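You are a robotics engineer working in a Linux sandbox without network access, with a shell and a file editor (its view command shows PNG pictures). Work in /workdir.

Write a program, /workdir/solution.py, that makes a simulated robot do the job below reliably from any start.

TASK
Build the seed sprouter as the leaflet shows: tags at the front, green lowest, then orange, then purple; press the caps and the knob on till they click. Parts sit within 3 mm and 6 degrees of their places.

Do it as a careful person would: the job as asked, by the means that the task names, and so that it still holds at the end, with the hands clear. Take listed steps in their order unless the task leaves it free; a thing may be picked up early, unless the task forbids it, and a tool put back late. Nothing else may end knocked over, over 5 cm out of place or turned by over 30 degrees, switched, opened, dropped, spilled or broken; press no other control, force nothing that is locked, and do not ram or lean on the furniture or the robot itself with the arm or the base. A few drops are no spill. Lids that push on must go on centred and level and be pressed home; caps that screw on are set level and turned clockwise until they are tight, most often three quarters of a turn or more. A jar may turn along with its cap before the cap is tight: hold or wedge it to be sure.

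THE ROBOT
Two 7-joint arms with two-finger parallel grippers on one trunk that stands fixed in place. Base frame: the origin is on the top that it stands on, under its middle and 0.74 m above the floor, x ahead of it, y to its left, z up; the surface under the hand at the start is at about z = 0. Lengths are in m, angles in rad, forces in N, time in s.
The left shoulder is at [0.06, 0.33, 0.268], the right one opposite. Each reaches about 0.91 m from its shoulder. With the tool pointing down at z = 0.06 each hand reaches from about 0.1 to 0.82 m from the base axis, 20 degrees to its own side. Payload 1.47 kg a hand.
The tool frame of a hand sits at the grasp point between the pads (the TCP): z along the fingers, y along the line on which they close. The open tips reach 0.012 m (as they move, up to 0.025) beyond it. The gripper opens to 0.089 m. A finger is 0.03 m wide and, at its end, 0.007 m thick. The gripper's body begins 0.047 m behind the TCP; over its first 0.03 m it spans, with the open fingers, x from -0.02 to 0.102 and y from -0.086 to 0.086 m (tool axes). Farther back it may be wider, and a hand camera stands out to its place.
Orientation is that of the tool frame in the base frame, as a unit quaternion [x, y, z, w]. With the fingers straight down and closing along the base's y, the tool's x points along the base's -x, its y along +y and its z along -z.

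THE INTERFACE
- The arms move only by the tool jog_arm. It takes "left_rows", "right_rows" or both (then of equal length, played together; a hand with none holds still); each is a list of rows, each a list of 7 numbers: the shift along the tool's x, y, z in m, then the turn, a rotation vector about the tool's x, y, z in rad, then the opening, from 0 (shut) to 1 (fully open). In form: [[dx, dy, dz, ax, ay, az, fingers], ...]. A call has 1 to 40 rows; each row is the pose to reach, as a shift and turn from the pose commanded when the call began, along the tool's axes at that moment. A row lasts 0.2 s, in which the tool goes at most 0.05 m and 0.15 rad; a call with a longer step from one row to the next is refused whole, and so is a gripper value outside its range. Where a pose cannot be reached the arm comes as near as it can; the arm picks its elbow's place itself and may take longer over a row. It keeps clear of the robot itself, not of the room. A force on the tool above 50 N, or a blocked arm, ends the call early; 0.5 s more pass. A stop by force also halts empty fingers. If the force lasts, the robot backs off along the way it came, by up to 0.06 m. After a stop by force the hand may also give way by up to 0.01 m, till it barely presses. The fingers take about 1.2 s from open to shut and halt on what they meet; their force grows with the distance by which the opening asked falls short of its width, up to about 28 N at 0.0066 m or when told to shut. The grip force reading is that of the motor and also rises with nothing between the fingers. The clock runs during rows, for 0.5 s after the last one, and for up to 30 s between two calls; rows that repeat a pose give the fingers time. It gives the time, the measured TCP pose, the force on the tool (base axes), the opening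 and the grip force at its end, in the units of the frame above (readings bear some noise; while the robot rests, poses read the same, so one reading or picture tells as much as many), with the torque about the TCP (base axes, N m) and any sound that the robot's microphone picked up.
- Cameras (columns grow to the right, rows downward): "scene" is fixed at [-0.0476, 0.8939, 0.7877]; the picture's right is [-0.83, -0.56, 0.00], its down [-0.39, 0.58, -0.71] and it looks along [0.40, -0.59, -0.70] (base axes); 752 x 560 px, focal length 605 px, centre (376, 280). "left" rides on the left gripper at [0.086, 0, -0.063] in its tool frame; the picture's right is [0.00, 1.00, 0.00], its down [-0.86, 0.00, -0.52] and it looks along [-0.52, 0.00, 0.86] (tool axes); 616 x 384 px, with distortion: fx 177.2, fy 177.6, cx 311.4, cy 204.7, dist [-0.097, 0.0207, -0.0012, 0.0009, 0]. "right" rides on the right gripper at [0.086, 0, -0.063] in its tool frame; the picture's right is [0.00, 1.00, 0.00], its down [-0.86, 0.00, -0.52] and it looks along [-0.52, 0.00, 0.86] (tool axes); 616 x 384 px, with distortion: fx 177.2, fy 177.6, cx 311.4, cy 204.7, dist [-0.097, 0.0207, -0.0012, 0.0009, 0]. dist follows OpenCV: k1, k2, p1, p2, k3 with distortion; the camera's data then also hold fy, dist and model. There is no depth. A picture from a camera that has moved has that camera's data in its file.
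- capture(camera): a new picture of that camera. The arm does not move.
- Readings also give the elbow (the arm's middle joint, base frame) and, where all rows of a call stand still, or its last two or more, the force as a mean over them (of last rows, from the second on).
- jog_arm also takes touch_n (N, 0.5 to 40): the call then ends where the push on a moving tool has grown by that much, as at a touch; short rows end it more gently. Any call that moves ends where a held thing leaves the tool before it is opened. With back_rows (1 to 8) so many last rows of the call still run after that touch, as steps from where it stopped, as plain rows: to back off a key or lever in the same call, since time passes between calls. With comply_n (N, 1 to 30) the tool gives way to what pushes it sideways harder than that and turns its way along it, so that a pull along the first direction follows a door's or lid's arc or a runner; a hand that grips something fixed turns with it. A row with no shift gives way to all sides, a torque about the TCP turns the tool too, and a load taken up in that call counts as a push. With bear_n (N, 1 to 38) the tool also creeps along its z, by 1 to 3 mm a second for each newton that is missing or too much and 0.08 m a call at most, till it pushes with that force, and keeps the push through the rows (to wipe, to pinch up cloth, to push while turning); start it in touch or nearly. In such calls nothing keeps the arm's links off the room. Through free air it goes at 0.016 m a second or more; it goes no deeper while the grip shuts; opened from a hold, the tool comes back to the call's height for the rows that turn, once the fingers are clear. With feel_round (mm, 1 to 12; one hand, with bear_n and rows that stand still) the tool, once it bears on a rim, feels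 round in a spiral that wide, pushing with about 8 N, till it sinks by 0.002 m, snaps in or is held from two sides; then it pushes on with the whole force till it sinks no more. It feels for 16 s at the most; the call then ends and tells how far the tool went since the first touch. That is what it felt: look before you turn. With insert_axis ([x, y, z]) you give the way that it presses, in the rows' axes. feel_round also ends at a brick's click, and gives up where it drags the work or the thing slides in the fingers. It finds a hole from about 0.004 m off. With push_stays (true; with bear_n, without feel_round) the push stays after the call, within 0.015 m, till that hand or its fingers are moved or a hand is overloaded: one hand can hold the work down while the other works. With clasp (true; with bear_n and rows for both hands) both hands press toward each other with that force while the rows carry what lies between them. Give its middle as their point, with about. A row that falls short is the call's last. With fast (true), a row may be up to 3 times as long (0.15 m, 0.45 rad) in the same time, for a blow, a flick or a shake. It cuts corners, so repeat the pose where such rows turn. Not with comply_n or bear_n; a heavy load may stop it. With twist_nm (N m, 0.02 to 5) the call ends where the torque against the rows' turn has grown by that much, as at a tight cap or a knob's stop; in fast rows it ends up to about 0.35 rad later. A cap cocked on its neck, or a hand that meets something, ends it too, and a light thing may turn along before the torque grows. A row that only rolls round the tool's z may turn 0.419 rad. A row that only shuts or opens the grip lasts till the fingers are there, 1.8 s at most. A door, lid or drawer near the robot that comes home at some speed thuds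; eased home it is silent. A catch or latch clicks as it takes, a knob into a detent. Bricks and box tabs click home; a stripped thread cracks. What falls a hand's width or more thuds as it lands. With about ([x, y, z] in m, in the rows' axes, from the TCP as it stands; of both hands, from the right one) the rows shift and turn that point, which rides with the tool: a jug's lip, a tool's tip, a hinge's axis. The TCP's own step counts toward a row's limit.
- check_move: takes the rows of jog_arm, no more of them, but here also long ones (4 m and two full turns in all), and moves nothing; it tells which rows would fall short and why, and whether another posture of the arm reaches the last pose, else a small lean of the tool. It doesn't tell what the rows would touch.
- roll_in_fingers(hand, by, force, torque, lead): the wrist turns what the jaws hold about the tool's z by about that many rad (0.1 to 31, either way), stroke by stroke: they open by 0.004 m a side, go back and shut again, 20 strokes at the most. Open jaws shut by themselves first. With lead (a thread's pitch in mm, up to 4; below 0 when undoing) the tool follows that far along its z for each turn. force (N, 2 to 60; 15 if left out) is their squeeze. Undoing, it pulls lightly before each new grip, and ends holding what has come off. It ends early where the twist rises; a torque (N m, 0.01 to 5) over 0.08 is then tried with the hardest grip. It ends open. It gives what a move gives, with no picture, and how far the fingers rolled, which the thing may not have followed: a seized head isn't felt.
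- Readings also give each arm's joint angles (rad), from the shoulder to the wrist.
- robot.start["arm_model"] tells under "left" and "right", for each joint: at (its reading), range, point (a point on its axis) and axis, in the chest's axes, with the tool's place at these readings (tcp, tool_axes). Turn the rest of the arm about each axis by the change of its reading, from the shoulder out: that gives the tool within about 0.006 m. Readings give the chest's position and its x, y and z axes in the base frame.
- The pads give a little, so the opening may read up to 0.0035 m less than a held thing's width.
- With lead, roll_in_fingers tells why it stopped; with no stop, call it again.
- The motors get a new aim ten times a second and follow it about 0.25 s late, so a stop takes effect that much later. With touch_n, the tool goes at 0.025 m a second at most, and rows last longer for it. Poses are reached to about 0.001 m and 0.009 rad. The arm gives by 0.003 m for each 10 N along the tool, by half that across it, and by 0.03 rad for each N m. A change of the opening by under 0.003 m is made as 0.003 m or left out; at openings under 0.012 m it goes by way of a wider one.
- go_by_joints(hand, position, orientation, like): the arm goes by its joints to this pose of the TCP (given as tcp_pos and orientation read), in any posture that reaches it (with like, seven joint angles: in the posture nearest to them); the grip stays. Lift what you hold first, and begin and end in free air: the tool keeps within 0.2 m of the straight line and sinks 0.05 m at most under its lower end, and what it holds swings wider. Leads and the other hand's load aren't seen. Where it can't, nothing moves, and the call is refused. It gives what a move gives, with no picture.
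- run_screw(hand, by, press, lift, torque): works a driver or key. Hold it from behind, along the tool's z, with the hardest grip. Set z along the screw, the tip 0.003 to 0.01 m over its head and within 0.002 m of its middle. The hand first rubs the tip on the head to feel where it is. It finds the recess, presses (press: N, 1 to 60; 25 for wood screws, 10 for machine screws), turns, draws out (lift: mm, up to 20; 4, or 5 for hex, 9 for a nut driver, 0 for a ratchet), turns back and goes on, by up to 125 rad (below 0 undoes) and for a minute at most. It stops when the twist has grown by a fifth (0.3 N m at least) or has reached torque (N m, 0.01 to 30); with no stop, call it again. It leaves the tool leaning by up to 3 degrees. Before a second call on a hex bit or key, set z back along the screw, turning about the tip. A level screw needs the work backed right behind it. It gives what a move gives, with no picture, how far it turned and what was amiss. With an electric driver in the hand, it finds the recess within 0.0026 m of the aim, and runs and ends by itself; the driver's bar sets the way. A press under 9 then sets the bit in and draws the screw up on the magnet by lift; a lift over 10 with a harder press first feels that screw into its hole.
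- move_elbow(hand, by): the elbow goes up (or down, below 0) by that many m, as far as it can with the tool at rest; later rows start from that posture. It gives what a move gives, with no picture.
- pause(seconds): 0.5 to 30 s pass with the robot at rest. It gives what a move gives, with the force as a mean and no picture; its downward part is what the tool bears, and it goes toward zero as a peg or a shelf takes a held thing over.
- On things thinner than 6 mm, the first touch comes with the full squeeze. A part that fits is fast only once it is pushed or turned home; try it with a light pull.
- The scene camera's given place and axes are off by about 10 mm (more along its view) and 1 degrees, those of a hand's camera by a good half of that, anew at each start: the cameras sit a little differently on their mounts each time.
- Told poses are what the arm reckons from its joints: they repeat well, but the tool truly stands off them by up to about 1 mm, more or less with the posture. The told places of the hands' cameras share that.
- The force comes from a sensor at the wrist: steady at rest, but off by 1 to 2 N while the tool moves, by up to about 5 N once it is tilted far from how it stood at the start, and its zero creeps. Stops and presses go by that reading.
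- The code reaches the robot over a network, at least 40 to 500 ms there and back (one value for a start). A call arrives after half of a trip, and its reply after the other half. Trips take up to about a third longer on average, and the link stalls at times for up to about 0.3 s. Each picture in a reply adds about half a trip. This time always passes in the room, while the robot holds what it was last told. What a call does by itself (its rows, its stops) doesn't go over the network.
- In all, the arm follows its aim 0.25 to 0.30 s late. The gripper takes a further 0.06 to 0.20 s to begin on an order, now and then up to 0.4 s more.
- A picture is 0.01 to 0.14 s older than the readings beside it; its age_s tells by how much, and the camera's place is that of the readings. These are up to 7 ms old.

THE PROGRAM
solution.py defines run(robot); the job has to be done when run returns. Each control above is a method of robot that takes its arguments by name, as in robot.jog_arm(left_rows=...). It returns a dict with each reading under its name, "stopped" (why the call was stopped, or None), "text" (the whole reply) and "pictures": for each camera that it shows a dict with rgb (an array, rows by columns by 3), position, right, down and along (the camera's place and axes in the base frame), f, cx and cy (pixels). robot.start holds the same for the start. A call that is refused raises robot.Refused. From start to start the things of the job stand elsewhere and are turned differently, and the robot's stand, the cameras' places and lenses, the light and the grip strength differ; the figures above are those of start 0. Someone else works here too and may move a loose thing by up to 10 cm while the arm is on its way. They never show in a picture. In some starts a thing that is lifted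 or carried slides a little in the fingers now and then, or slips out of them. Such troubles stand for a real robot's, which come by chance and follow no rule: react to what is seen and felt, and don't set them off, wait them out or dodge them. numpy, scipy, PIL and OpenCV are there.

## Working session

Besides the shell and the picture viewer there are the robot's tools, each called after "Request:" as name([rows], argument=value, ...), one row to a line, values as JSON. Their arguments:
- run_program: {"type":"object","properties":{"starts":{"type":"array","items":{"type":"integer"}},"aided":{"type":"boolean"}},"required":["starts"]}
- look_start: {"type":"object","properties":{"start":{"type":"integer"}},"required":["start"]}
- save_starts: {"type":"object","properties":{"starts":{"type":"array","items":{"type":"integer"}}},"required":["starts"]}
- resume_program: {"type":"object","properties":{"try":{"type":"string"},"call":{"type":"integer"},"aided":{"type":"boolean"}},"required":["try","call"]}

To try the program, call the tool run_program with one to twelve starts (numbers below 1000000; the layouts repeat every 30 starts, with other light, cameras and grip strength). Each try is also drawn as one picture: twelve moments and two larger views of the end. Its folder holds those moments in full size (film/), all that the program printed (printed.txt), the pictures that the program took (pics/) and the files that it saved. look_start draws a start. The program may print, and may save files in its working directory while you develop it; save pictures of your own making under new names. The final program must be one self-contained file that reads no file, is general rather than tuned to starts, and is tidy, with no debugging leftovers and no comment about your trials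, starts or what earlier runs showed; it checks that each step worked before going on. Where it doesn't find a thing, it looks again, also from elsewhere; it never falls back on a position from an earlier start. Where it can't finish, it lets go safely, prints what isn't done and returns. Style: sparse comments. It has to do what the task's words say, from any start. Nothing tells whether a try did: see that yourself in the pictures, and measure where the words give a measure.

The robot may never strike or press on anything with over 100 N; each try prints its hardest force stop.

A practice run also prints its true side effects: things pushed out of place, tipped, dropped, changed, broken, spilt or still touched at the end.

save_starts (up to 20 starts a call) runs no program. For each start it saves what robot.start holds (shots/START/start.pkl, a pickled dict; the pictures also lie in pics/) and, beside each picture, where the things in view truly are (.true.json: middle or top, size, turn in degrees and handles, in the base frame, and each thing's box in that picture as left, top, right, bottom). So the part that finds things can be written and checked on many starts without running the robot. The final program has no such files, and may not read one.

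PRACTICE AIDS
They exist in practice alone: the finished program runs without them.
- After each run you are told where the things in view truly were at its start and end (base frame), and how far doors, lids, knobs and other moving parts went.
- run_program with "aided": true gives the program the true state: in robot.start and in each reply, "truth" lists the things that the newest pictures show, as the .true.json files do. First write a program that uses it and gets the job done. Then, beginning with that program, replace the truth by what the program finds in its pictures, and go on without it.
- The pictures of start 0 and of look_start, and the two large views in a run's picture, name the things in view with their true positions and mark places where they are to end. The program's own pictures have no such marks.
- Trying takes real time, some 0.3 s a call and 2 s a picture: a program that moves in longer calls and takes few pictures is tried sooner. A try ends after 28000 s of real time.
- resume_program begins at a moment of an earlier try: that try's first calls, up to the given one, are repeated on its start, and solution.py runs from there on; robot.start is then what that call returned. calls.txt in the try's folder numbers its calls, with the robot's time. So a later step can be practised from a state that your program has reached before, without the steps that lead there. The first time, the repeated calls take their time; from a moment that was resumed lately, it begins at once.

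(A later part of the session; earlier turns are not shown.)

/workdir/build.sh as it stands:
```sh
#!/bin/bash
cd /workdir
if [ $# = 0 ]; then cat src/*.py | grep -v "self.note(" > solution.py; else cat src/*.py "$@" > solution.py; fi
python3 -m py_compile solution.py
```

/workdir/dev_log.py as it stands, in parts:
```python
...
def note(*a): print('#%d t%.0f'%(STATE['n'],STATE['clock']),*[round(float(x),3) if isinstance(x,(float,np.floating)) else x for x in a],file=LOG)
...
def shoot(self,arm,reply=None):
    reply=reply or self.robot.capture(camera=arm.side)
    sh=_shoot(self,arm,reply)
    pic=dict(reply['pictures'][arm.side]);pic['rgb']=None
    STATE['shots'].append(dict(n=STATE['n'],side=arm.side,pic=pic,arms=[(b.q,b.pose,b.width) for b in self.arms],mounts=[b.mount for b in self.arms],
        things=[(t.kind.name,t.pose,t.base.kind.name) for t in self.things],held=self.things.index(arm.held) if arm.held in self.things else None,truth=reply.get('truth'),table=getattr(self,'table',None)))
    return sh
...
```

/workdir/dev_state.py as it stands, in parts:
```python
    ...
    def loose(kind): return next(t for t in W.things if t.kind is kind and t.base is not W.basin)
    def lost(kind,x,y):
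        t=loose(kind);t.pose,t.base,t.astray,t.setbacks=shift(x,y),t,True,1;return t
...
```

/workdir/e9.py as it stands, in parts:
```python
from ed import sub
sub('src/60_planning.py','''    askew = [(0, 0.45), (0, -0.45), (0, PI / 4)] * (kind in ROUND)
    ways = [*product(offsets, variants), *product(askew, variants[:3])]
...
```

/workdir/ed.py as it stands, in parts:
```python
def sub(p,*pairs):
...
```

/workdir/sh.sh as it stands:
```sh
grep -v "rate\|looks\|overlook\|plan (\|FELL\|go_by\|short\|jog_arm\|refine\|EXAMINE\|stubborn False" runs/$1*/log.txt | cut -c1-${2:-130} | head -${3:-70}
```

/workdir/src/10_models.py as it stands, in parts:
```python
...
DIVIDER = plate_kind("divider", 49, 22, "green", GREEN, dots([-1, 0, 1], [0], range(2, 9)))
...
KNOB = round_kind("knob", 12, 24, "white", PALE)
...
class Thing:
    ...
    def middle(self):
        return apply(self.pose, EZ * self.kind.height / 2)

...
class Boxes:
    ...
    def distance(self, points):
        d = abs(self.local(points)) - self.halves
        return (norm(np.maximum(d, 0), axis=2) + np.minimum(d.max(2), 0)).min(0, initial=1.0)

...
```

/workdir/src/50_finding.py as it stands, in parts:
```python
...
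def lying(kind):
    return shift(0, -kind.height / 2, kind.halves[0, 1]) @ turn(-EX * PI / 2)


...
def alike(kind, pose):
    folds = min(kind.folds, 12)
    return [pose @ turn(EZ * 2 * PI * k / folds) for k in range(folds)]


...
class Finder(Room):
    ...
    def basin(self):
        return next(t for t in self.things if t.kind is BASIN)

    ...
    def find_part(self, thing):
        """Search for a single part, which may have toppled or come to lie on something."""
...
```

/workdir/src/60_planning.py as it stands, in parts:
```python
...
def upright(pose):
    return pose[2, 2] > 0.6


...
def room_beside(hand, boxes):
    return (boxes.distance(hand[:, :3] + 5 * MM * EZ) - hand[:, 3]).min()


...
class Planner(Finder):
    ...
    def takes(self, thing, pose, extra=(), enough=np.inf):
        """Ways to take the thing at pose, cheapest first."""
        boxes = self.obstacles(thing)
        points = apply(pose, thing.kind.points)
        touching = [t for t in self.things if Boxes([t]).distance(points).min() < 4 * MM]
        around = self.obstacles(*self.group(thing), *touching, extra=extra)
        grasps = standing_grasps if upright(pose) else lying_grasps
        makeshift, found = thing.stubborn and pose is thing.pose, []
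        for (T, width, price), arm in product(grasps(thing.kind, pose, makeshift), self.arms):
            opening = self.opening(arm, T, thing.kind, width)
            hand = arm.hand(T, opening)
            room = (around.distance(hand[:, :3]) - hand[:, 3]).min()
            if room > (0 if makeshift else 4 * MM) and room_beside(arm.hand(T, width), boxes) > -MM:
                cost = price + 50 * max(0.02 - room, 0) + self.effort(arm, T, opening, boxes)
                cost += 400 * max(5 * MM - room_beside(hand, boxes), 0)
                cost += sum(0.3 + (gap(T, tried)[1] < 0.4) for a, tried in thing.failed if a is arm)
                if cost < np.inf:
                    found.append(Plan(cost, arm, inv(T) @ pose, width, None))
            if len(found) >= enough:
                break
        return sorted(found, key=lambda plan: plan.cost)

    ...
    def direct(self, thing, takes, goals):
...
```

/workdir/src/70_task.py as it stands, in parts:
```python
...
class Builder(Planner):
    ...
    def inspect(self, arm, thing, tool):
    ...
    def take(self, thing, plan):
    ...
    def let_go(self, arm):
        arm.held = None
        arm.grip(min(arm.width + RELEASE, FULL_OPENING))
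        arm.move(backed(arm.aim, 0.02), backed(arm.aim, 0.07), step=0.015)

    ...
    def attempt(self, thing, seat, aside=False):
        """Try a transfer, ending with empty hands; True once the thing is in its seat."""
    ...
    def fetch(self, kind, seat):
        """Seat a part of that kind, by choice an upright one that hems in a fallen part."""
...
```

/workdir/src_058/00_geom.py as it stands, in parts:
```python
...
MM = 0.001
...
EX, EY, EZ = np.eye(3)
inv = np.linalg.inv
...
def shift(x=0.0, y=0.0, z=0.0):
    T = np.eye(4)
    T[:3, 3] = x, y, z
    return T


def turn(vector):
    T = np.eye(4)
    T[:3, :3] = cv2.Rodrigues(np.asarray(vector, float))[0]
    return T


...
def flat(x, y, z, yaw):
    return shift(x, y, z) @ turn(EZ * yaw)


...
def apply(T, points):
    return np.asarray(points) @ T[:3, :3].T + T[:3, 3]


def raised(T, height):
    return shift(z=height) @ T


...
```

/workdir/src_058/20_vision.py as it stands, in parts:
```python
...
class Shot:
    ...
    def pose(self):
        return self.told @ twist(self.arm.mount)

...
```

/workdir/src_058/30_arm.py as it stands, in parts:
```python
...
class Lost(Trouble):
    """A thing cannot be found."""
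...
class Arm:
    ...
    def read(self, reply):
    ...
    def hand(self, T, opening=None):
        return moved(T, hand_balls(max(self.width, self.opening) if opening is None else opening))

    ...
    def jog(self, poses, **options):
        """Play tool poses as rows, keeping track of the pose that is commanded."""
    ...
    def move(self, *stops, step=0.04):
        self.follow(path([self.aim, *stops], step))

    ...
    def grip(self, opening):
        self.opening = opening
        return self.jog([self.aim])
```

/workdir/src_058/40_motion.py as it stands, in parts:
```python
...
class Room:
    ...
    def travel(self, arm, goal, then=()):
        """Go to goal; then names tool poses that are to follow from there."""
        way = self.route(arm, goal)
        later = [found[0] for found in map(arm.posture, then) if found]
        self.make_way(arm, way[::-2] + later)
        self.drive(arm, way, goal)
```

```bash
cd /workdir && ls runs/066_start256 | head; sed -n '690,700p' runs/066_start256/calls.txt | cut -c1-300; wc -l runs/066_start256/calls.txt; cat dev_log.py | head -80; grep -n "TAG\b\|TAGS\|SIEVE" src/10_models.py
```

```text
calls.txt
film
film.png
log.txt
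pics
printed.txt
shots.pkl
solution.py
690 1537.1 s jog_arm
691 1537.2 s capture
692 1539.2 s jog_arm
693 1539.4 s capture
694 1540.7 s jog_arm
695 1543.5 s jog_arm
696 1546.1 s jog_arm
697 1551.8 s jog_arm
698 1553.1 s jog_arm
699 1555.1 s jog_arm
700 1559.5 s jog_arm
1072 runs/066_start256/calls.txt


import pickle,time,traceback
np.set_printoptions(precision=2,suppress=True,linewidth=170)
LOG=open('log.txt','w',buffering=1);STATE={'n':0,'clock':0,'truth':None,'shots':[]}
def note(*a): print('#%d t%.0f'%(STATE['n'],STATE['clock']),*[round(float(x),3) if isinstance(x,(float,np.floating)) else x for x in a],file=LOG)
Builder.note=Arm.note=staticmethod(note)
class Spy:
    def __init__(s,r): s.r=r;s.start=r.start;s.Refused=r.Refused
    def __getattr__(s,name):
        def f(**k):
            try: r=getattr(s.r,name)(**k)
            except s.Refused as e: note('REFUSED',name,e);raise
            STATE['n']+=1;STATE['clock']=r.get('clock',STATE['clock'])
            if r.get('truth') and name=='capture': STATE['truth']=r['truth']
            if name!='capture':
                sd=k.get('hand') or ('left' if 'left_rows' in k else 'right')
                o={a:b for a,b in k.items() if 'rows' not in a and name=='jog_arm'}
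                ex=[l for l in r['text'].split('\n') if l and not l.startswith(('stops so far','left_','right_','chest','clock','left joints','right joints'))];ex=[l.replace('the force on the tool changed by as much as was asked','TOUCH').split('; the commanded')[0] for l in ex]
                if o or r['stopped'] or ex or name!='jog_arm':
                    note('   ',name,sd,o,'pos',np.array(r[sd+'_tcp_pos'])*1000,'F',r[sd+'_wrist_force'],'w',r[sd+'_gripper_width'],' / '.join(ex)[:330])
            return r
        return f
_shoot=Builder.shoot
def shoot(self,arm,reply=None):
    reply=reply or self.robot.capture(camera=arm.side)
    sh=_shoot(self,arm,reply)
    pic=dict(reply['pictures'][arm.side]);pic['rgb']=None
    STATE['shots'].append(dict(n=STATE['n'],side=arm.side,pic=pic,arms=[(b.q,b.pose,b.width) for b in self.arms],mounts=[b.mount for b in self.arms],
        things=[(t.kind.name,t.pose,t.base.kind.name) for t in self.things],held=self.things.index(arm.held) if arm.held in self.things else None,truth=reply.get('truth'),table=getattr(self,'table',None)))
    return sh
Builder.shoot=shoot
def traced(name,show):
    f=getattr(Builder,name)
    def g(self,*a,**k):
        t=time.process_time();r=f(self,*a,**k);s=show(self,r,*a)
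        if s is not None: note(name,*s,'(%.1fs)'%(time.process_time()-t))
        return r
    setattr(Builder,name,g)
traced('rate',lambda s,r,g,sh,*a:(g[0].kind.name,r,g[0].middle*1000) if a[1:] and len(sh)==1 else None)
traced('take_stock',lambda s,r,*a:([g[0].kind.name for g in r[0]],[b.mount*1000 for b in s.arms]))
traced('study_basin',lambda s,r,*a:([b.mount*1000 for b in s.arms],))
traced('face',lambda s,r,t,sh,*a:(t.kind.name,r,len(sh)) if t in s.things and (t.kind is BASIN or not r or len(sh)>1) else None)
traced('overlook',lambda s,r,*a:a)
NM={'green tag':'mung','orange tag':'lentil','purple tag':'radish','sieve':'seed sieve','lid':'sprouter lid'}
def true_of(t):
    m=apply(t.pose,(t.kind.corners.min(0)+t.kind.corners.max(0))/2)
    c=sorted([x for x in STATE['truth'] or [] if NM.get(t.kind.name,t.kind.name) in x['name']],key=lambda x:norm(x['centre']-m))
    return ((m*1000).round(),'tilt %.0f'%(np.arccos(np.clip(t.pose[2,2],-1,1))/DEG))+(('err',((m-c[0]['centre'])*1000).round(),'true tilt',c[0]['tilt']) if c else ())
traced('find_part',lambda s,r,t:true_of(t))
traced('plan',lambda s,r,*a:())
_run=run
def run(robot):
    try: _run(Spy(robot))
    except Exception: note(traceback.format_exc());print('CRASH')
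    note('end');pickle.dump(STATE['shots'],open('shots.pkl','wb'))
85:SIEVE = Kind("sieve", [slab(51, 0, 6), box(-1.5, 1.5, -49, 49, 6, 28)], [(slab(51, 4.5, 6), PALE)],
94:TAGS = [plate_kind(colour + " tag", 17, 26, colour, contrast,
100:PLATES = DIVIDER, *TAGS
101:LARGE = TRAY, SIEVE, LID
```

```bash
cd /workdir && for r in 063 062 064; do grep -A2 "'touch_n': 2}" runs/${r}_*/log.txt | grep -v "rate\|looks" | cut -c1-170 | head -24; echo ==; done; sed -n 60,101p src/10_models.py; grep -l "purple tag\|green tag\|orange tag" runs/*/log.txt | wc -l;  grep -h -A1 "'touch_n': 2}.*w 0.04[678]" runs/0[0-5]*/log.txt | cut -c1-170 | head -40
```

```text
#35 t1418     jog_arm right {'touch_n': 2} pos [200.2   0.5  36.7] F [0.0, -0.6, 0.0] w 0.003 stopped in row 19 (right hand): TOUCH
#35 t1418 down -0.0
#37 t1421 plan (0.1s)
--
#61 t1472     jog_arm right {'touch_n': 2} pos [452.6 -95.4  37.9] F [0.2, -0.5, -0.2] w 0.035 stopped in row 6 (right hand): TOUCH
#62 t1473 close_on 22.0 21.9 (0.0s)
#69 t1491     jog_arm left {'touch_n': 4} pos [388.1  22.6 243.1] F [0.3, 0.1, -0.6] w 0.016 
==
#70 t2037     jog_arm right {'touch_n': 2} pos [ 404.6 -529.    24.8] F [0.0, 0.0, 0.5] w 0.035 stopped in row 5 (right hand): TOUCH
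#71 t2038 close_on 22.0 22.0 (0.0s)
#78 t2057     jog_arm left {'touch_n': 4} pos [331.1  23.6 243. ] F [0.1, 0.5, 0.4] w 0.016 
==
#47 t1444     jog_arm left {'touch_n': 2} pos [200.    0.2  37.4] F [-0.8, 1.0, -0.3] w 0.003 stopped in row 19 (left hand): TOUCH
#47 t1444 down 0.099
#49 t1448 plan (0.1s)
--
#83 t1522     jog_arm right {'touch_n': 2} pos [448.7 -93.1  40.9] F [0.1, -0.3, -0.4] w 0.035 stopped in row 5 (right hand): TOUCH
#84 t1524 close_on 22.0 21.9 (0.0s)
#91 t1538 DROPPED
--
#199 t1810     jog_arm left {'touch_n': 2} pos [392.9 175.9 145.7] F [-0.3, -0.3, -0.8] w 0.0 stopped in row 34 (left hand): TOUCH
#200 t1812 DRAGGED [0.7 0.8 1.5] -2.456
#201 t1813 FELL [395.06 151.02 120.5 ]
--
#229 t1897     jog_arm right {'touch_n': 2} pos [367.6 153.2 143.6] F [-0.1, -0.5, 0.4] w 0.036 stopped in row 6 (right hand): TOUCH
#230 t1903 TROUBLE the fingers missed the divider
#232 t1907 Traceback (most recent call last):
==
    paint = [(colour, dots(range(2 - half, half - 1, 3), [0], [height - 3]))]
    return Kind(name, [plate], [(plate, contrast)], paint, blank=blank, folds=2)


def round_kind(name, radius, height, colour, contrast):
    body = np.vstack([cylinder(radius, 1, height - 1), cylinder(radius - 1, 0, height)])
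    paint = [(colour, cylinder(radius * 0.6, 3, height - 3)[::4])]
    return Kind(name, [slab(radius, 0, height)], [(body, contrast)], paint, folds=24)


BASIN = Kind("basin", [slab(72, 0, 10), *walls(55, 64, 10, 46)],
             [(slab(64, 10, 46), GREEN), (slab(71.7, 1, 9.5), GREEN)],
             [("teal", squares([48, 55, 62], 28)), ("wood", squares([75, 81, 87], 28))],
             front=("pale", dots(range(-30, 31, 6), [-64], [20, 32]),
                    dots([-50, -43, 43, 50], [-64], [20, 32]), 0.5 * EZ - EY))
HOLDER = box(-20.5, 20.5, -83, -73.2, 8, 21)
TRAY = Kind("tray",
            [slab(53, 0, 4), *walls(55, 58, 6, 42), HOLDER,
             box(-20.5, 20.5, -75, -56, 8, 11), box(22, 30, 22, 30, 6, 21)],
            [(np.vstack([slab(58, 6, 42), slab(53, 0, 0)]), MINT), (HOLDER, PALE)],
            [("pale", squares([30, 46, 51, 56], 8)), ("pale", squares([46, 51, 56], 40)),
             ("wood", squares([63, 68, 73], 24))],
            marks=[(box(-17.4, 17.4, -79.8, -76.2, 21, 21), DARK)],
            front=("pale", dots(range(-18, 19, 6), [-81.4, -74.7], [21]),
                   dots([-34, -28, 28, 34], [-81.4, -74.7], [21]), EZ))
SIEVE = Kind("sieve", [slab(51, 0, 6), box(-1.5, 1.5, -49, 49, 6, 28)], [(slab(51, 4.5, 6), PALE)],
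             [("white", squares([15, 35, 42, 48], 6)), ("wood", squares([55, 60, 65], 6))],
             marks=[(cylinder(8.5, 6, 6, 26, 26), DARK)],
             front=("wood", circles([2, 4], 4, 26, 26), circles([13], 6, 26, 26), EZ))
LID = Kind("lid", [slab(58, 0, 10), slab(5, 10, 25)], [(slab(58, 6, 10), GREEN)],
           [("green", squares([15, 30, 48, 54], 9)), ("wood", squares([62, 67, 72], 9))],
           marks=[(bar, DARK) for y in (37, 43)
                  for bar in quartered(box(-20, 20, y - 1, y + 1, 10.2, 10.2))], folds=4)
DIVIDER = plate_kind("divider", 49, 22, "green", GREEN, dots([-1, 0, 1], [0], range(2, 9)))
TAGS = [plate_kind(colour + " tag", 17, 26, colour, contrast,
                   dots(range(-12, 13), [0], range(16, 22)))
        for colour, contrast in (("green", GREEN), ("orange", ORANGE), ("purple", PURPLE))]
CAP = round_kind("cap", 7.3, 24, "red", RED)
KNOB = round_kind("knob", 12, 24, "white", PALE)
ROUND = CAP, KNOB
PLATES = DIVIDER, *TAGS
LARGE = TRAY, SIEVE, LID
128
#71 t176     jog_arm right {'touch_n': 2} pos [161.8 -48.   23.7] F [0.0, -0.2, 0.5] w 0.046 stopped in row 8 (right hand): TOUCH
#77 t193     jog_arm right {'touch_n': 2} pos [ 579.3 -257.9   24.8] F [0.0, 0.0, 0.3] w 0.034 stopped in row 20 (right hand): TOUCH
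--
#86 t209     jog_arm right {'touch_n': 2} pos [ 584.2 -266.2   25. ] F [0.0, 0.0, 0.6] w 0.047 stopped in row 4 (right hand): TOUCH
#92 t226     jog_arm right {'touch_n': 2} pos [373.7 -75.   33.2] F [0.1, -0.1, 0.3] w 0.034 stopped in row 18 (right hand): TOUCH
--
#475 t1116     jog_arm right {'touch_n': 2} pos [ 351.2 -232.1   25.2] F [-0.5, -5.5, -0.8] w 0.047 stopped in row 3 (right hand): TOUCH
#482 t1136     jog_arm right {'touch_n': 2} pos [311.7 146.1  33.5] F [-1.0, 0.4, 0.1] w 0.034 stopped in row 19 (right hand): TOUCH
--
#271 t601     jog_arm left {'touch_n': 2} pos [513.2 -52.   24.5] F [-0.3, -0.4, 0.7] w 0.046 stopped in row 3 (left hand): TOUCH
#277 t616     jog_arm left {'touch_n': 2} pos [470.8 -36.7  32.8] F [0.4, 0.0, 1.0] w 0.034 stopped in row 19 (left hand): TOUCH
--
#311 t723     jog_arm right {'touch_n': 2} pos [ 609.5 -217.4   25.2] F [-0.2, -0.3, 1.3] w 0.047 stopped in row 4 (right hand): TOUCH
#318 t742     jog_arm right {'touch_n': 2} pos [437.   71.3  33.5] F [0.1, -0.4, 1.3] w 0.034 stopped in row 20 (right hand): TOUCH
--
#965 t2468     jog_arm left {'touch_n': 2} pos [349.5 -44.5  25.1] F [0.2, 0.3, 0.4] w 0.048 stopped in row 3 (left hand): TOUCH
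#971 t2484     jog_arm left {'touch_n': 2} pos [296.2 -37.9  33. ] F [0.4, -0.2, 0.1] w 0.034 stopped in row 20 (left hand): TOUCH
--
#558 t1276     jog_arm left {'touch_n': 2} pos [357.5 -45.8  23.6] F [-0.9, 0.2, 1.0] w 0.047 stopped in row 8 (left hand): TOUCH
#564 t1287     jog_arm left {'touch_n': 2} pos [262.5  42.8  25. ] F [-0.6, 0.2, 0.9] w 0.034 stopped in row 18 (left hand): TOUCH
--
#573 t1303     jog_arm left {'touch_n': 2} pos [291.2  59.8  25.3] F [-1.0, 0.0, 1.0] w 0.047 stopped in row 3 (left hand): TOUCH
#579 t1318     jog_arm left {'touch_n': 2} pos [212.6  28.7  33.4] F [-0.7, 0.2, 0.9] w 0.034 stopped in row 19 (left hand): TOUCH
--
#630 t1455     jog_arm left {'touch_n': 2} pos [291.6  60.7  25.3] F [-1.0, 0.0, 0.9] w 0.048 stopped in row 3 (left hand): TOUCH
#636 t1470     jog_arm left {'touch_n': 2} pos [211.8  28.6  33. ] F [-0.7, 0.2, 1.3] w 0.034 stopped in row 19 (left hand): TOUCH
--
#520 t1284     jog_arm right {'touch_n': 2} pos [ 322.4 -214.7   38.3] F [-0.3, 0.3, 0.0] w 0.047 stopped in row 3 (right hand): TOUCH
#525 t1298     go_by_joints right {} pos [212.   21.1  77.2] F [0.4, 0.2, -0.3] w 0.034 
--
#507 t1096     jog_arm right {'touch_n': 2} pos [434.1  18.2  23.4] F [0.1, 0.8, 1.2] w 0.047 stopped in row 8 (right hand): TOUCH
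#513 t1108     jog_arm right {'touch_n': 2} pos [185.3   0.2  24.9] F [0.3, 0.8, 0.9] w 0.034 stopped in row 20 (right hand): TOUCH
--
#524 t1131     jog_arm left {'touch_n': 2} pos [219.4   0.9  25.5] F [-2.5, 2.7, 0.6] w 0.047 stopped in row 3 (left hand): TOUCH
#530 t1146     jog_arm left {'touch_n': 2} pos [221.2 -12.3  33.2] F [-1.4, 1.6, 0.3] w 0.034 stopped in row 20 (left hand): TOUCH
```

```bash
cd /workdir && cat dev_state.py; echo ======; cat resume.txt; echo ======; cat ex_tray.py; diff solution.py runs/066_start256/solution.py && echo same
```

```text
import glob
RES=eval(open('/workdir/resume.txt').read())
traced('close_on',lambda s,r,arm,t,w:(w*1000,arm.width*1000))
traced('plan',lambda s,r,t,*a:('stubborn',t.stubborn,'hold',inv(r[0].hold)[:3,3]*1000,'tilt',np.arccos(-(t.pose@inv(r[0].hold))[2,2])/DEG))
def _run(robot):
    d='/workdir/runs/'+RES['survey'];s=pickle.load(open(d+'/shots.pkl','rb'))[-1]
    st=pickle.load(open(d+'/start.pkl','rb'));pics=st['pictures'];st.update(robot.start);st['pictures']=pics;robot.start=st
    W=Builder(robot);K={k.name:k for k in KIT+TAGS+[DIVIDER]}
    for a,m in zip(W.arms,s['mounts']): a.mount=m
    W.things=[Thing(K[n],p) for n,p,b in s['things']];W.table=s['table']
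    for t,(n,p,b) in zip(W.things,s['things']):
        if b!=n: t.base=next(x for x in W.things if x.kind.name==b)
    todo=list(steps());rack=next(t for t in W.things if t.kind is RACK)
    def loose(kind): return next(t for t in W.things if t.kind is kind and t.base is not W.basin)
    def lost(kind,x,y):
        t=loose(kind);t.pose,t.base,t.astray,t.setbacks=shift(x,y),t,True,1;return t
    for kind,seat in todo[:RES['done']]:
        t=loose(kind);t.pose,t.base=W.basin.pose@seat,W.basin;W.things.sort(key=lambda x:x is t)
    todo=todo[RES['done']:]
    exec(RES['code'],{**globals(),**locals()})
    for kind,seat in todo[:RES.get('steps',9)]: W.fetch(kind,seat)
    W.park()
======
dict(survey='060_start256',done=13,steps=0,drops=[(-.035,-.03,0),(-.043,0,1.57)],code=open('/workdir/ex_tray.py').read().replace('np.eye(4) if','turn(EX*.4) if'))
======
k=loose(KNOB);k.pose=shift(.228,.138);d=lost(DIVIDER,.449,-.121);W.find_part(d)
def drop(t,x,y,yaw,att):
    t.setbacks=4;goal=W.basin.pose@flat(x,y,.119+.036,yaw)@att
    plan=W.direct(t,W.takes(t,t.pose),alike(t.kind,goal));W.inspect(plan.arm,t,t.pose@inv(plan.hold))
    plan=W.direct(t,W.takes(t,t.pose),alike(t.kind,goal));t.failed.append((plan.arm,t.pose@inv(plan.hold)));W.take(t,plan);t.failed=[]
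    arm=plan.arm;tool=plan.goal@inv(arm.hold);W.travel(arm,raised(tool,.03));arm.move(tool);W.let_go(arm);t.astray=True;t.setbacks=4;note('DROPPED')
real=W.takes
W.takes=lambda t,p,*a,**k:[] if p is t.pose and t.middle[2]>.1 and t.drags<1 and abs(p[2,2])<.1 else real(t,p,*a,**k)
for (kind,seat),spec in zip(todo,RES['drops']):
    t=loose(kind)
    for _ in range(4):
        try: drop(t,*spec,np.eye(4) if upright(t.pose) else lying(kind));break
        except Trouble as e: note('SETUP',e)
    W.fetch(kind,seat)
    note('truth',[(x['name'][-5:],x['centre'],x['yaw']) for x in STATE['truth'] if 'tray' in x['name'] or 'basin' in x['name']])
same
```

```bash
cd /workdir && cat > ex_tray2.py <<'EOF'
k=loose(KNOB);k.pose=shift(.228,.138);d=lost(DIVIDER,.449,-.121);W.find_part(d)
def drop(t,x,y,yaw,att):
    t.setbacks=4;goal=W.basin.pose@flat(x,y,.119+.036,yaw)@att
    plan=W.direct(t,W.takes(t,t.pose),alike(t.kind,goal));W.inspect(plan.arm,t,t.pose@inv(plan.hold))
    plan=W.direct(t,W.takes(t,t.pose),alike(t.kind,goal));t.failed.append((plan.arm,t.pose@inv(plan.hold)));W.take(t,plan);t.failed=[]
    arm=plan.arm;tool=plan.goal@inv(arm.hold);W.travel(arm,raised(tool,.03));arm.move(tool);W.let_go(arm);t.astray=True;t.setbacks=0;note('DROPPED')
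kind,seat=todo[0];t=loose(kind)
for _ in range(4):
    try: drop(t,-.035,-.03,0,turn(EX*.4) if upright(t.pose) else lying(kind));break
    except Trouble as e: note('SETUP',e)
def tr(): return [(x['name'][-10:],x['centre'],x['yaw'],x['tilt']) for x in STATE['truth'] if 'radish' in x['name'] or 'sieve' in x['name']]
def close_on(arm,thing,width):
    W.shoot(arm);note('BEFORE',tr(),arm.pose,thing.pose)
    start=arm.aim;op=arm.opening
    for dz in (0,0.7,1.4):
        arm.jog([raised(start,dz*MM)]*2);note('at',dz,arm.pose[:3,3]*1000,arm.force)
        r=arm.grip(0);note('CLOSED',dz,r['text']);W.shoot(arm);note('AFTER',tr())
        arm.grip(op)
    raise Lost('done')
W.close_on=close_on
try: W.fetch(kind,seat)
except Trouble as e: note('END',e)
EOF
cat > resume.txt <<'EOF'
dict(survey='060_start256',done=13,steps=0,code=open('/workdir/ex_tray2.py').read())
EOF
./build.sh dev_log.py dev_state.py
```

```text
(no output)
```

Request:
resume_program(try="059_start256", call=614, aided=true)

```text
start 256: the program ran to its end; ended at 1461 s after 63 calls; force stops 0; side effects: none; picture: runs/067_start256/film.png
truly, at the start (base frame, m): sprouter basin middle [0.399, 0.141, 0.023], turned -85.0 degrees; sprouting tray middle [0.331, 0.322, 0.021], turned -14.0 degrees; seed sieve middle [0.291, -0.014, 0.014], turned 102.0 degrees; sieve divider middle [0.417, -0.203, 0.017], turned -93.0 degrees; mung tag middle [0.501, -0.12, 0.019], turned -93.0 degrees; sprouting tray middle [0.498, 0.346, 0.021], turned -93.0 degrees; seed sieve middle [0.465, -0.015, 0.014], turned -90.0 degrees; sieve divider middle [0.457, -0.205, 0.017], turned -93.0 degrees; lentil tag middle [0.421, -0.116, 0.019], turned -93.0 degrees; seed sieve middle [0.279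, -0.171, 0.014], turned -119.0 degrees; sieve divider middle [0.497, -0.207, 0.017], turned -93.0 degrees; radish tag middle [0.461, -0.118, 0.019], turned -93.0 degrees; sprouting tray middle [0.297, 0.501, 0.021], turned -94.0 degrees; sprouter lid middle [0.586, 0.523, 0.013], turned 99.0 degrees; siphon cap middle [0.211, 0.256, 0.008], turned 44.0 degrees; siphon cap middle [0.199, 0.075, 0.008], turned 101.0 degrees
truly, at the end (base frame, m): sprouter basin middle [0.399, 0.141, 0.023], turned -85.0 degrees; sprouting tray middle [0.387, 0.14, 0.06], turned -85.0 degrees; seed sieve middle [0.4, 0.142, 0.092], turned -85.0 degrees; sieve divider middle [0.452, -0.122, 0.015], turned -94.0 degrees; mung tag middle [0.322, 0.135, 0.064], turned -85.0 degrees; sprouting tray middle [0.387, 0.14, 0.095], turned -85.0 degrees; seed sieve middle [0.4, 0.142, 0.057], turned -85.0 degrees; lentil tag middle [0.322, 0.135, 0.099], turned 95.0 degrees; seed sieve middle [0.4, 0.14, 0.127], turned -85.0 degrees; radish tag middle [0.383, 0.162, 0.121], turned -72.0 degrees; sprouting tray middle [0.388, 0.14, 0.13], turned -85.0 degrees; sprouter lid middle [0.586, 0.523, 0.013], turned 99.0 degrees; siphon cap middle [0.428, 0.118, 0.091], turned -126.0 degrees; siphon cap middle [0.428, 0.117, 0.126], turned 150.0 degrees; siphon cap middle [0.428, 0.117, 0.056], turned -130.0 degrees; lid knob middle [0.228, 0.138, 0.012], turned -103.0 degrees
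```

```bash
cd /workdir; sed -n '/DROPPED/,$p' runs/067_start256/log.txt | grep -v "rate\|looks\|overlook\|^left_\|^chest\|joint\|elbow" | cut -c1-260 | head -90
```

```text
#25 t1391 DROPPED
#25 t1391 FELL [367.08 173.01 155.32]
#35 t1409 EXAMINE 4 0.934
#35 t1409 find_part [383. 162. 121.] tilt 89 err [-1. -1. -0.] true tilt 90 (4.9s)
#35 t1409 plan (3.0s)
#35 t1409 plan stubborn False hold [  0.  -24.2  13. ] tilt 0.51 (3.0s)
#35 t1409 plan purple tag left 2.969 False [ 0.19 -0.07  0.  ]
#37 t1417 seen 25.418 3.13
#37 t1417 plan (3.0s)
#37 t1417 plan stubborn False hold [  0.  -24.2  13. ] tilt 0.51 (3.0s)
#37 t1417 plan purple tag left 2.49 False [ 0.19 -0.07  0.  ]
#39 t1427 seen 1.998 0.001
#41 t1429 refine purple tag 0.926 [-0.43  0.    0.04]
#43 t1433     jog_arm left {'touch_n': 6} pos [383.9 162.5 144.8] F [-0.3, 0.8, -0.6] w 0.039 
#44 t1435     jog_arm left {'touch_n': 2} pos [384.1 162.4 142.9] F [-0.8, 1.0, -0.1] w 0.039 stopped in row 6 (left hand): TOUCH
#45 t1435 BEFORE [('seed sieve', [0.4, 0.142, 0.092], -85.0, 0), ('ve divider', [0.452, -0.122, 0.015], -94.0, 90), ('seed sieve', [0.4, 0.142, 0.057], -85.0, 0), ('ve divider', [0.4, 0.142, 0.06], -85.0, 0), ('seed sieve', [0.4, 0.141, 0.127], -85.0, 0), ('ve
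 [-0.95 -0.3  -0.    0.16]
 [-0.    0.01 -1.    0.14]
 [ 0.    0.    0.    1.  ]] [[ 0.3  -0.01  0.95  0.37]
 [-0.95 -0.    0.3   0.16]
 [-0.   -1.   -0.01  0.12]
 [ 0.    0.    0.    1.  ]]
#46 t1436 at 0 [384.1 162.4 142.9] [-0.6  1.  -0.3]
#47 t1438 CLOSED 0 clock: 1438.0
right_tcp_pos: [0.4041, -0.4904, 0.3396]
right_orientation: [0.711, 0.703, 0.001, 0.002]
right_wrist_force: [0.3, -0.4, -0.4]
right_mean force: [0.25, -0.46, -0.56]
right_ft_torque: [0.05, 0.05, -0.03]
right_gripper_width: 0.0888
right_grip_force: 0.0
#48 t1438 AFTER [('seed sieve', [0.4, 0.142, 0.092], -85.0, 0), ('ve divider', [0.452, -0.122, 0.015], -94.0, 90), ('seed sieve', [0.4, 0.142, 0.057], -85.0, 0), ('ve divider', [0.4, 0.142, 0.06], -85.0, 0), ('seed sieve', [0.399, 0.14, 0.127], -85.0, 0), ('ve
#50 t1441 at 0.7 [384.1 162.  143. ] [-0.8  1.1 -0.2]
#51 t1442 CLOSED 0.7 clock: 1442.1
right_tcp_pos: [0.4041, -0.4904, 0.3396]
right_orientation: [0.711, 0.703, 0.001, 0.002]
right_wrist_force: [0.1, -0.5, -0.4]
right_mean force: [0.21, -0.47, -0.53]
right_ft_torque: [0.07, 0.02, -0.03]
right_gripper_width: 0.0888
right_grip_force: 0.1
#52 t1442 AFTER [('seed sieve', [0.4, 0.142, 0.092], -85.0, 0), ('ve divider', [0.452, -0.122, 0.015], -94.0, 90), ('seed sieve', [0.4, 0.142, 0.057], -85.0, 0), ('ve divider', [0.4, 0.142, 0.06], -85.0, 0), ('seed sieve', [0.401, 0.141, 0.127], -85.0, 0), ('v
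#54 t1445 at 1.4 [384.1 162.1 144. ] [-0.7  0.9 -0.6]
#55 t1446 CLOSED 1.4 clock: 1446.4
right_tcp_pos: [0.4041, -0.4904, 0.3396]
right_orientation: [0.711, 0.703, 0.001, 0.002]
right_wrist_force: [0.2, -0.6, -0.5]
right_mean force: [0.21, -0.51, -0.5]
right_ft_torque: [0.07, 0.03, -0.03]
right_gripper_width: 0.0888
right_grip_force: 0.1
#56 t1446 AFTER [('seed sieve', [0.4, 0.142, 0.092], -85.0, 0), ('ve divider', [0.452, -0.122, 0.015], -94.0, 90), ('seed sieve', [0.4, 0.142, 0.057], -85.0, 0), ('ve divider', [0.4, 0.142, 0.06], -85.0, 0), ('seed sieve', [0.4, 0.141, 0.127], -85.0, 0), ('ve 
#59 t1451 END done
#63 t1461 end
```

```bash
cd /workdir && sed -n '/DROPPED/,$p' runs/067_start256/log.txt | grep "^left_\|CLOSED" | grep -v "joint\|elbow\|orient" | cut -c1-260 | head -90; grep -o "radish tag'[^)]*" runs/067_start256/log.txt; grep -n "traced('close_on" dev_state.py; grep -c "close_on" runs/066_start256/log.txt
```

```text
#47 t1438 CLOSED 0 clock: 1438.0
left_tcp_pos: [0.3846, 0.1625, 0.144]
left_wrist_force: [0.2, 0.8, 1.7]
left_mean force: [-0.35, 0.94, 0.95]
left_ft_torque: [-0.08, -0.11, 0.0]
left_gripper_width: 0.0261
left_grip_force: 27.6
#51 t1442 CLOSED 0.7 clock: 1442.1
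left_tcp_pos: [0.3841, 0.1621, 0.1441]
left_wrist_force: [-0.7, 1.0, -0.7]
left_mean force: [-0.65, 0.89, -0.65]
left_ft_torque: [-0.16, -0.11, 0.01]
left_gripper_width: 0.0261
left_grip_force: 27.8
#55 t1446 CLOSED 1.4 clock: 1446.4
left_tcp_pos: [0.3839, 0.1619, 0.1442]
left_wrist_force: [-0.1, 1.0, -0.2]
left_mean force: [-0.41, 0.97, -0.33]
left_ft_torque: [-0.14, -0.03, 0.01]
left_gripper_width: 0.0261
left_grip_force: 28.4
radish tag', [0.384, 0.163, 0.121], -72.0, 90
radish tag', [0.385, 0.163, 0.121], -72.0, 90
radish tag', [0.384, 0.163, 0.12], -72.0, 90
radish tag', [0.384, 0.162, 0.121], -72.0, 90
4:traced('close_on',lambda s,r,arm,t,w:(w*1000,arm.width*1000))
1
```

```bash
cd /workdir && python3 - <<'EOF'
from ed import sub
sub('src/60_planning.py','''            hand = arm.hand(T, opening)
            room = (around.distance(hand[:, :3]) - hand[:, 3]).min()
            if room > (0 if makeshift else 4 * MM) and room_beside(arm.hand(T, width), boxes) > -MM:
''','''            hand, shut = arm.hand(T, opening), arm.hand(T, max(width - 8 * MM, 3 * MM))
            room = (around.distance(hand[:, :3]) - hand[:, 3]).min()
            if room > (0 if makeshift else 4 * MM) and room_beside(shut, boxes) > -MM:
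''')
EOF
cat tbench.py | head -70; ./build.sh; (timeout 280 python3 tbench.py 3) 2>&1 | tail -40
```

```text
from thold import *
import fake,copy
from multiprocessing import Pool
S=runlog('051_start177')
W0,_=state(S[30]);W0.note=lambda *a:None
def world(level,upto,plates,rng,bp=None,rp=None):
    W=W0
    for a in W.arms: a.held=None
    basin=Thing(BASIN,flat(.41,rng.uniform(-.05,.2),0,rng.uniform(-PI,PI)) if bp is None else bp)
    W.things=[basin];st=list(steps())
    for k,s in st[:5*level+upto]:
        t=Thing(k,basin.pose@s);t.base=basin;W.things.append(t)
    g=unpacked(RACK);move_group(g,flat(.48,basin.pose[1,3]-.38,0,rng.uniform(-115,-65)*DEG) if rp is None else rp)
    W.things+=[g[0]]+[g[1+i] for i in plates]
    return W,basin,g,basin.pose@st[5*level+upto][1]
def dense(kind): 
    h=kind.halves[0]/MM
    if kind in ROUND: return np.vstack([cylinder(h[0],z,z)[:32:2] for z in np.linspace(0,24,7)])
    return dots(np.linspace(-h[0],h[0],40),[-h[1],h[1]],np.linspace(0,2*h[2],12))
def place(W,kind,att,frame,rx,ry,z,rng,a=PI):
    B=W.obstacles();P=dense(kind)
    while True:
        T=frame@flat(rng.uniform(*rx)*MM,rng.uniform(*ry)*MM,z,rng.uniform(-a,a)+PI*rng.integers(2))@att
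        if B.distance(apply(T,P)).min()>-1e-4 and (a==PI or len(W.group(W.things[-1]))<2 or Boxes([o for o in W.things if o.kind in PLATES]).distance(apply(T,P)).min()<.004): break
    t=Thing(kind,y_down(kind,T),True);W.things.append(t);return t
def case(a):
    name,i,sb=a;rng=np.random.default_rng(i);level=int(rng.integers(3));kn,where=name.split('/')
    kind={'tag':TAGS[level],'div':DIVIDER,'cap':CAP}[kn];upto={'tag':3,'div':4,'cap':2}[kn]
    nd=3-level-(kn=='div');pl=list(rng.permutation(3)[:nd])+[3+k for k in range(level+(kn!='cap'),3)]
    W,basin,g,seat=world(level,upto,pl,rng)
    z=FIRST_FLOOR+level*STOREY+.010
    if where=='tray': t=place(W,kind,lying(kind),basin.pose,(-50,50),(-50,50),z,rng)
    if where=='stand': t=place(W,kind,np.eye(4),basin.pose,(-50,50),(-50,50),z,rng)
    if where=='head': t=place(W,kind,reversed_pose(kind,np.eye(4)),basin.pose,(-50,50),(-50,50),z,rng)
    if where in('board','next'): t=place(W,kind,lying(kind),g[0].pose,(-105,55),(-50,50),.013,rng,.3)
    if where=='next':
        r=[]
        for o in W.things:
            if o.base is g[0] is not o: o.setbacks=sb;r.append(bool(W.takes(o,o.pose,enough=1)))
        return 'T' if all(r) else '-'
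    t.setbacks=0
    if W.takes(t,t.pose,enough=1): return 'T'
    t.setbacks=sb
    if sb and W.takes(t,t.pose,enough=1): return 't'
    return 'd' if W.dragging(t).cost<np.inf else '-'
if __name__=='__main__':
    sb=int(sys.argv[1])
    for name in sys.argv[2:] or 'tag/tray div/tray div/stand div/head cap/tray cap/stand tag/board div/board div/next cap/board'.split():
        t=time.time()
        with Pool(2) as p: r=''.join(p.map(case,[(name,i,sb) for i in range(40)]))
        print('%-10s'%name,r,r.count('-'),'%.0fs'%(time.time()-t),flush=True)
tag/tray   ----TTT-T-------T-T-T---------T--T--T--- 30 4s
div/tray   ---------------------------------------- 40 22s
div/stand  TTTT--T--T-TT-TT--TTT-T-TT--TT-TTTTTTTT- 14 3s
div/head   TTTT--T--T-TT-TT--TTT-T-TT--TT-TTTTTTTT- 14 3s
cap/tray   -T-TTT-TTTT-T-TTT-----TTTTT---T-T--TT--- 19 7s
cap/stand  --T----T----T-T----T-------------TT----- 33 3s
tag/board  TTTTTT-TTTTTTT-TTTTTTTT-TTT--T-TTTTTT--T 8 3s
div/board  TTTTTTTTTTT--T-TTTTTTTT-TTTT-TTTTTT-T-TT 7 1s
div/next   T-TTTTTTT-T--T-TTTTTTTT-TTTTTT-TTTT---TT 10 0s
cap/board  TTTTTT-TTTTTTTTTTTTTT-TTTTTTTT-TTTTTTTTT 3 2s
```

```bash
cd /workdir && (timeout 280 python3 tbench.py 4) 2>&1 | tail -40; cp src/60_planning.py /tmp/60_new.py; sed -i 's/arm.hand(T, max(width - 8 \* MM, 3 \* MM))/arm.hand(T, width)/' src/60_planning.py; ./build.sh;  (timeout 280 python3 tbench.py 4) 2>&1 | tail -40; cp /tmp/60_new.py src/60_planning.py; ./build.sh
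```

```text
tag/tray   -tdtTTT-T------tT-T-T---t--td-T-dT--Tdd- 20 20s
div/tray   ----------------t----------------------- 39 50s
div/stand  TTTTtdTtdTtTT-TTttTTTtTtTTd-TTtTTTTTTTTt 2 7s
div/head   TTTTtdTtdTtTT-TTttTTTtTtTTd-TTtTTTTTTTTt 2 7s
cap/tray   dTtTTT-TTTTtTtTTTtdtdtTTTTT--dTtTttTTddd 3 21s
cap/stand  ttTttttTttt-TtTt-ttT-ttt-tttttt--TTttt-t 7 13s
tag/board  TTTTTT-TTTTTTTtTTTTTTTTdTTTttTtTTTTTTttT 1 4s
div/board  TTTTTTTTTTTttTtTTTTTTTT-TTTTtTTTTTTtTtTT 1 2s
div/next   TTTTTTTTTTTTTTTTTTTTTTTTTTTTTTTTTTTTTTTT 0 1s
cap/board  TTTTTTtTTTTTTTTTTTTTTtTTTTTTTTtTTTTTTTTT 0 2s
tag/tray   dtdtTTT-Td---d-tT-T-T---t--td-T-dT-tTddd 15 19s
div/tray   -d-d---t---d----T-d----d--d--------d---- 31 45s
div/stand  TTTTtdTtdTtTT-TTttTTTtTtTTd-TTtTTTTTTTTt 2 7s
div/head   TTTTtdTtdTtTT-TTttTTTtTtTTd-TTtTTTTTTTTt 2 7s
cap/tray   dTtTTT-TTTTtTtTTTtdtdtTTTTT--dTtTttTTdTd 3 17s
cap/stand  ttTttttTttt-TtTttttT-ttt-tttttt--TTttt-t 6 11s
tag/board  TTTTTT-TTTTTTTtTTTTTTTTdTTTttTtTTTTTTttT 1 4s
div/board  TTTTTTTTTTTttTtTTTTTTTTtTTTTtTdTTTTtTtTT 0 3s
div/next   TTTTTTTTTTTTTTTTTTTTTTTTTTTTTTTTTTTTTTTT 0 1s
cap/board  TTTTTTtTTTTTTTTTTTTTTTTTTTTTTTtTTTTTTTTT 0 1s
```

```bash
cd /workdir && python3 - <<'EOF'
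from ed import sub
sub('src/60_planning.py','''            hand, shut = arm.hand(T, opening), arm.hand(T, max(width - 8 * MM, 3 * MM))
''','''            centred = T if upright(pose) else T @ shift(y=apply(inv(T), points.mean(0))[1])
            hand = arm.hand(T, opening)
            shut = np.vstack([arm.hand(T, width), arm.hand(centred, width)])
''')
EOF
grep -n "self.points" src/10_models.py; ./build.sh; (timeout 280 python3 tbench.py 4 tag/tray tag/board div/board cap/tray) 2>&1 | tail -40
cat > ex_tray3.py <<'EOF'
k=loose(KNOB);k.pose=shift(.228,.138);d=lost(DIVIDER,.449,-.121);W.find_part(d)
def drop(t,x,y,yaw,att):
    t.setbacks=4;goal=W.basin.pose@flat(x,y,.119+.036,yaw)@att
    plan=W.direct(t,W.takes(t,t.pose),alike(t.kind,goal));W.inspect(plan.arm,t,t.pose@inv(plan.hold))
    plan=W.direct(t,W.takes(t,t.pose),alike(t.kind,goal));t.failed.append((plan.arm,t.pose@inv(plan.hold)));W.take(t,plan);t.failed=[]
    arm=plan.arm;tool=plan.goal@inv(arm.hold);W.travel(arm,raised(tool,.03));arm.move(tool);W.let_go(arm);t.astray=True;t.setbacks=4;note('DROPPED')
real=W.takes
W.takes=lambda t,p,*a,**k:[] if p is t.pose and t.middle[2]>.1 and t.drags<1 and abs(p[2,2])<.1 else real(t,p,*a,**k)
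kind,seat=todo[0];t=loose(kind)
for _ in range(4):
    try: drop(t,-.035,-.03,0,turn(EX*.4) if upright(t.pose) else lying(kind));break
    except Trouble as e: note('SETUP',e)
for _ in range(14):
    if W.attempt(t,seat) or STATE['n']>170 or t.middle[2]<.05: break
EOF
cat > resume.txt <<'EOF'
dict(survey='060_start256',done=13,steps=0,code=open('/workdir/ex_tray3.py').read())
EOF
./sh.sh 066 160 30
```

```text
48:        self.points = np.vstack([
tag/tray   -tdtTTT-T------tT-T-T---t--td-T-dT--Tdd- 20 21s
tag/board  TTTTTT-TTTTTTTtTTTTTTTTdTTTttTtTTTTTTttT 1 4s
div/board  TTTTTTTTTTTttTdTTTTTTTT-tTTTtTdTTTTtTtTT 1 3s
cap/tray   dTtTTT-TTTTtTtTTTtdtdtTTTTT--dTtTttTTddd 3 22s
#10 t1355 find_part [ 450. -122.   16.] tilt 83 err [ 1. -1.  1.] true tilt 90 (5.9s)
#15 t1374 SETUP the purple tag is not where it was
#20 t1389 SETUP the purple tag is not where it was
#29 t1420 close_on 3.0 2.7 (0.0s)
#36 t1437 DROPPED
#48 t1458 find_part [359. 164. 121.] tilt 90 err [-0.  0. -0.] true tilt 90 (4.6s)
#48 t1458 plan stubborn True hold [ -4.04 -29.58  13.  ] tilt 20.0 (0.9s)
#48 t1458 plan purple tag left 1.429 False [0.35 0.15 0.12]
#51 t1470 seen 25.752 3.132
#51 t1470 plan stubborn True hold [  0.  -26.5  13. ] tilt 0.0 (1.0s)
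#51 t1470 plan purple tag left 0.001 False [0.37 0.18 0.12]
#54 t1477 seen 1.722 0.0
#58 t1490 DRAGGED [-0.4 -1.   1.8] -2.492
#70 t1513 find_part [357. 176. 121.] tilt 90 err [-1. -0. -0.] true tilt 90 (4.7s)
#70 t1513 plan stubborn True hold [ -4.   -24.2   19.33] tilt 0.0 (3.7s)
#70 t1513 plan purple tag right 2.127 False [ 0.19 -0.07  0.  ]
#75 t1532 seen 26.696 3.114
#75 t1532 plan stubborn True hold [  4.   -24.2    6.67] tilt 0.0 (3.6s)
#75 t1532 plan purple tag right 2.243 False [ 0.19 -0.07  0.  ]
#77 t1537 seen 0.352 0.014
#83 t1552 TROUBLE the fingers missed the purple tag
#98 t1584 find_part [358. 175. 121.] tilt 90 err [-0.  1. -0.] true tilt 90 (5.0s)
#98 t1584 plan purple tag right 2.81 False [ 0.19 -0.07  0.  ]
#101 t1601 seen 27.354 3.134
#101 t1601 plan purple tag left 2.932 False [ 0.19 -0.07  0.  ]
#105 t1621 seen 2.618 0.001
#111 t1635 TROUBLE the fingers missed the purple tag
#113 t1639 plan stubborn True hold [  4.   -24.2    6.67] tilt 0.0 (4.3s)
#113 t1639 plan purple tag right 2.927 False [ 0.19 -0.07  0.  ]
#117 t1653 seen 3.555 0.004
```

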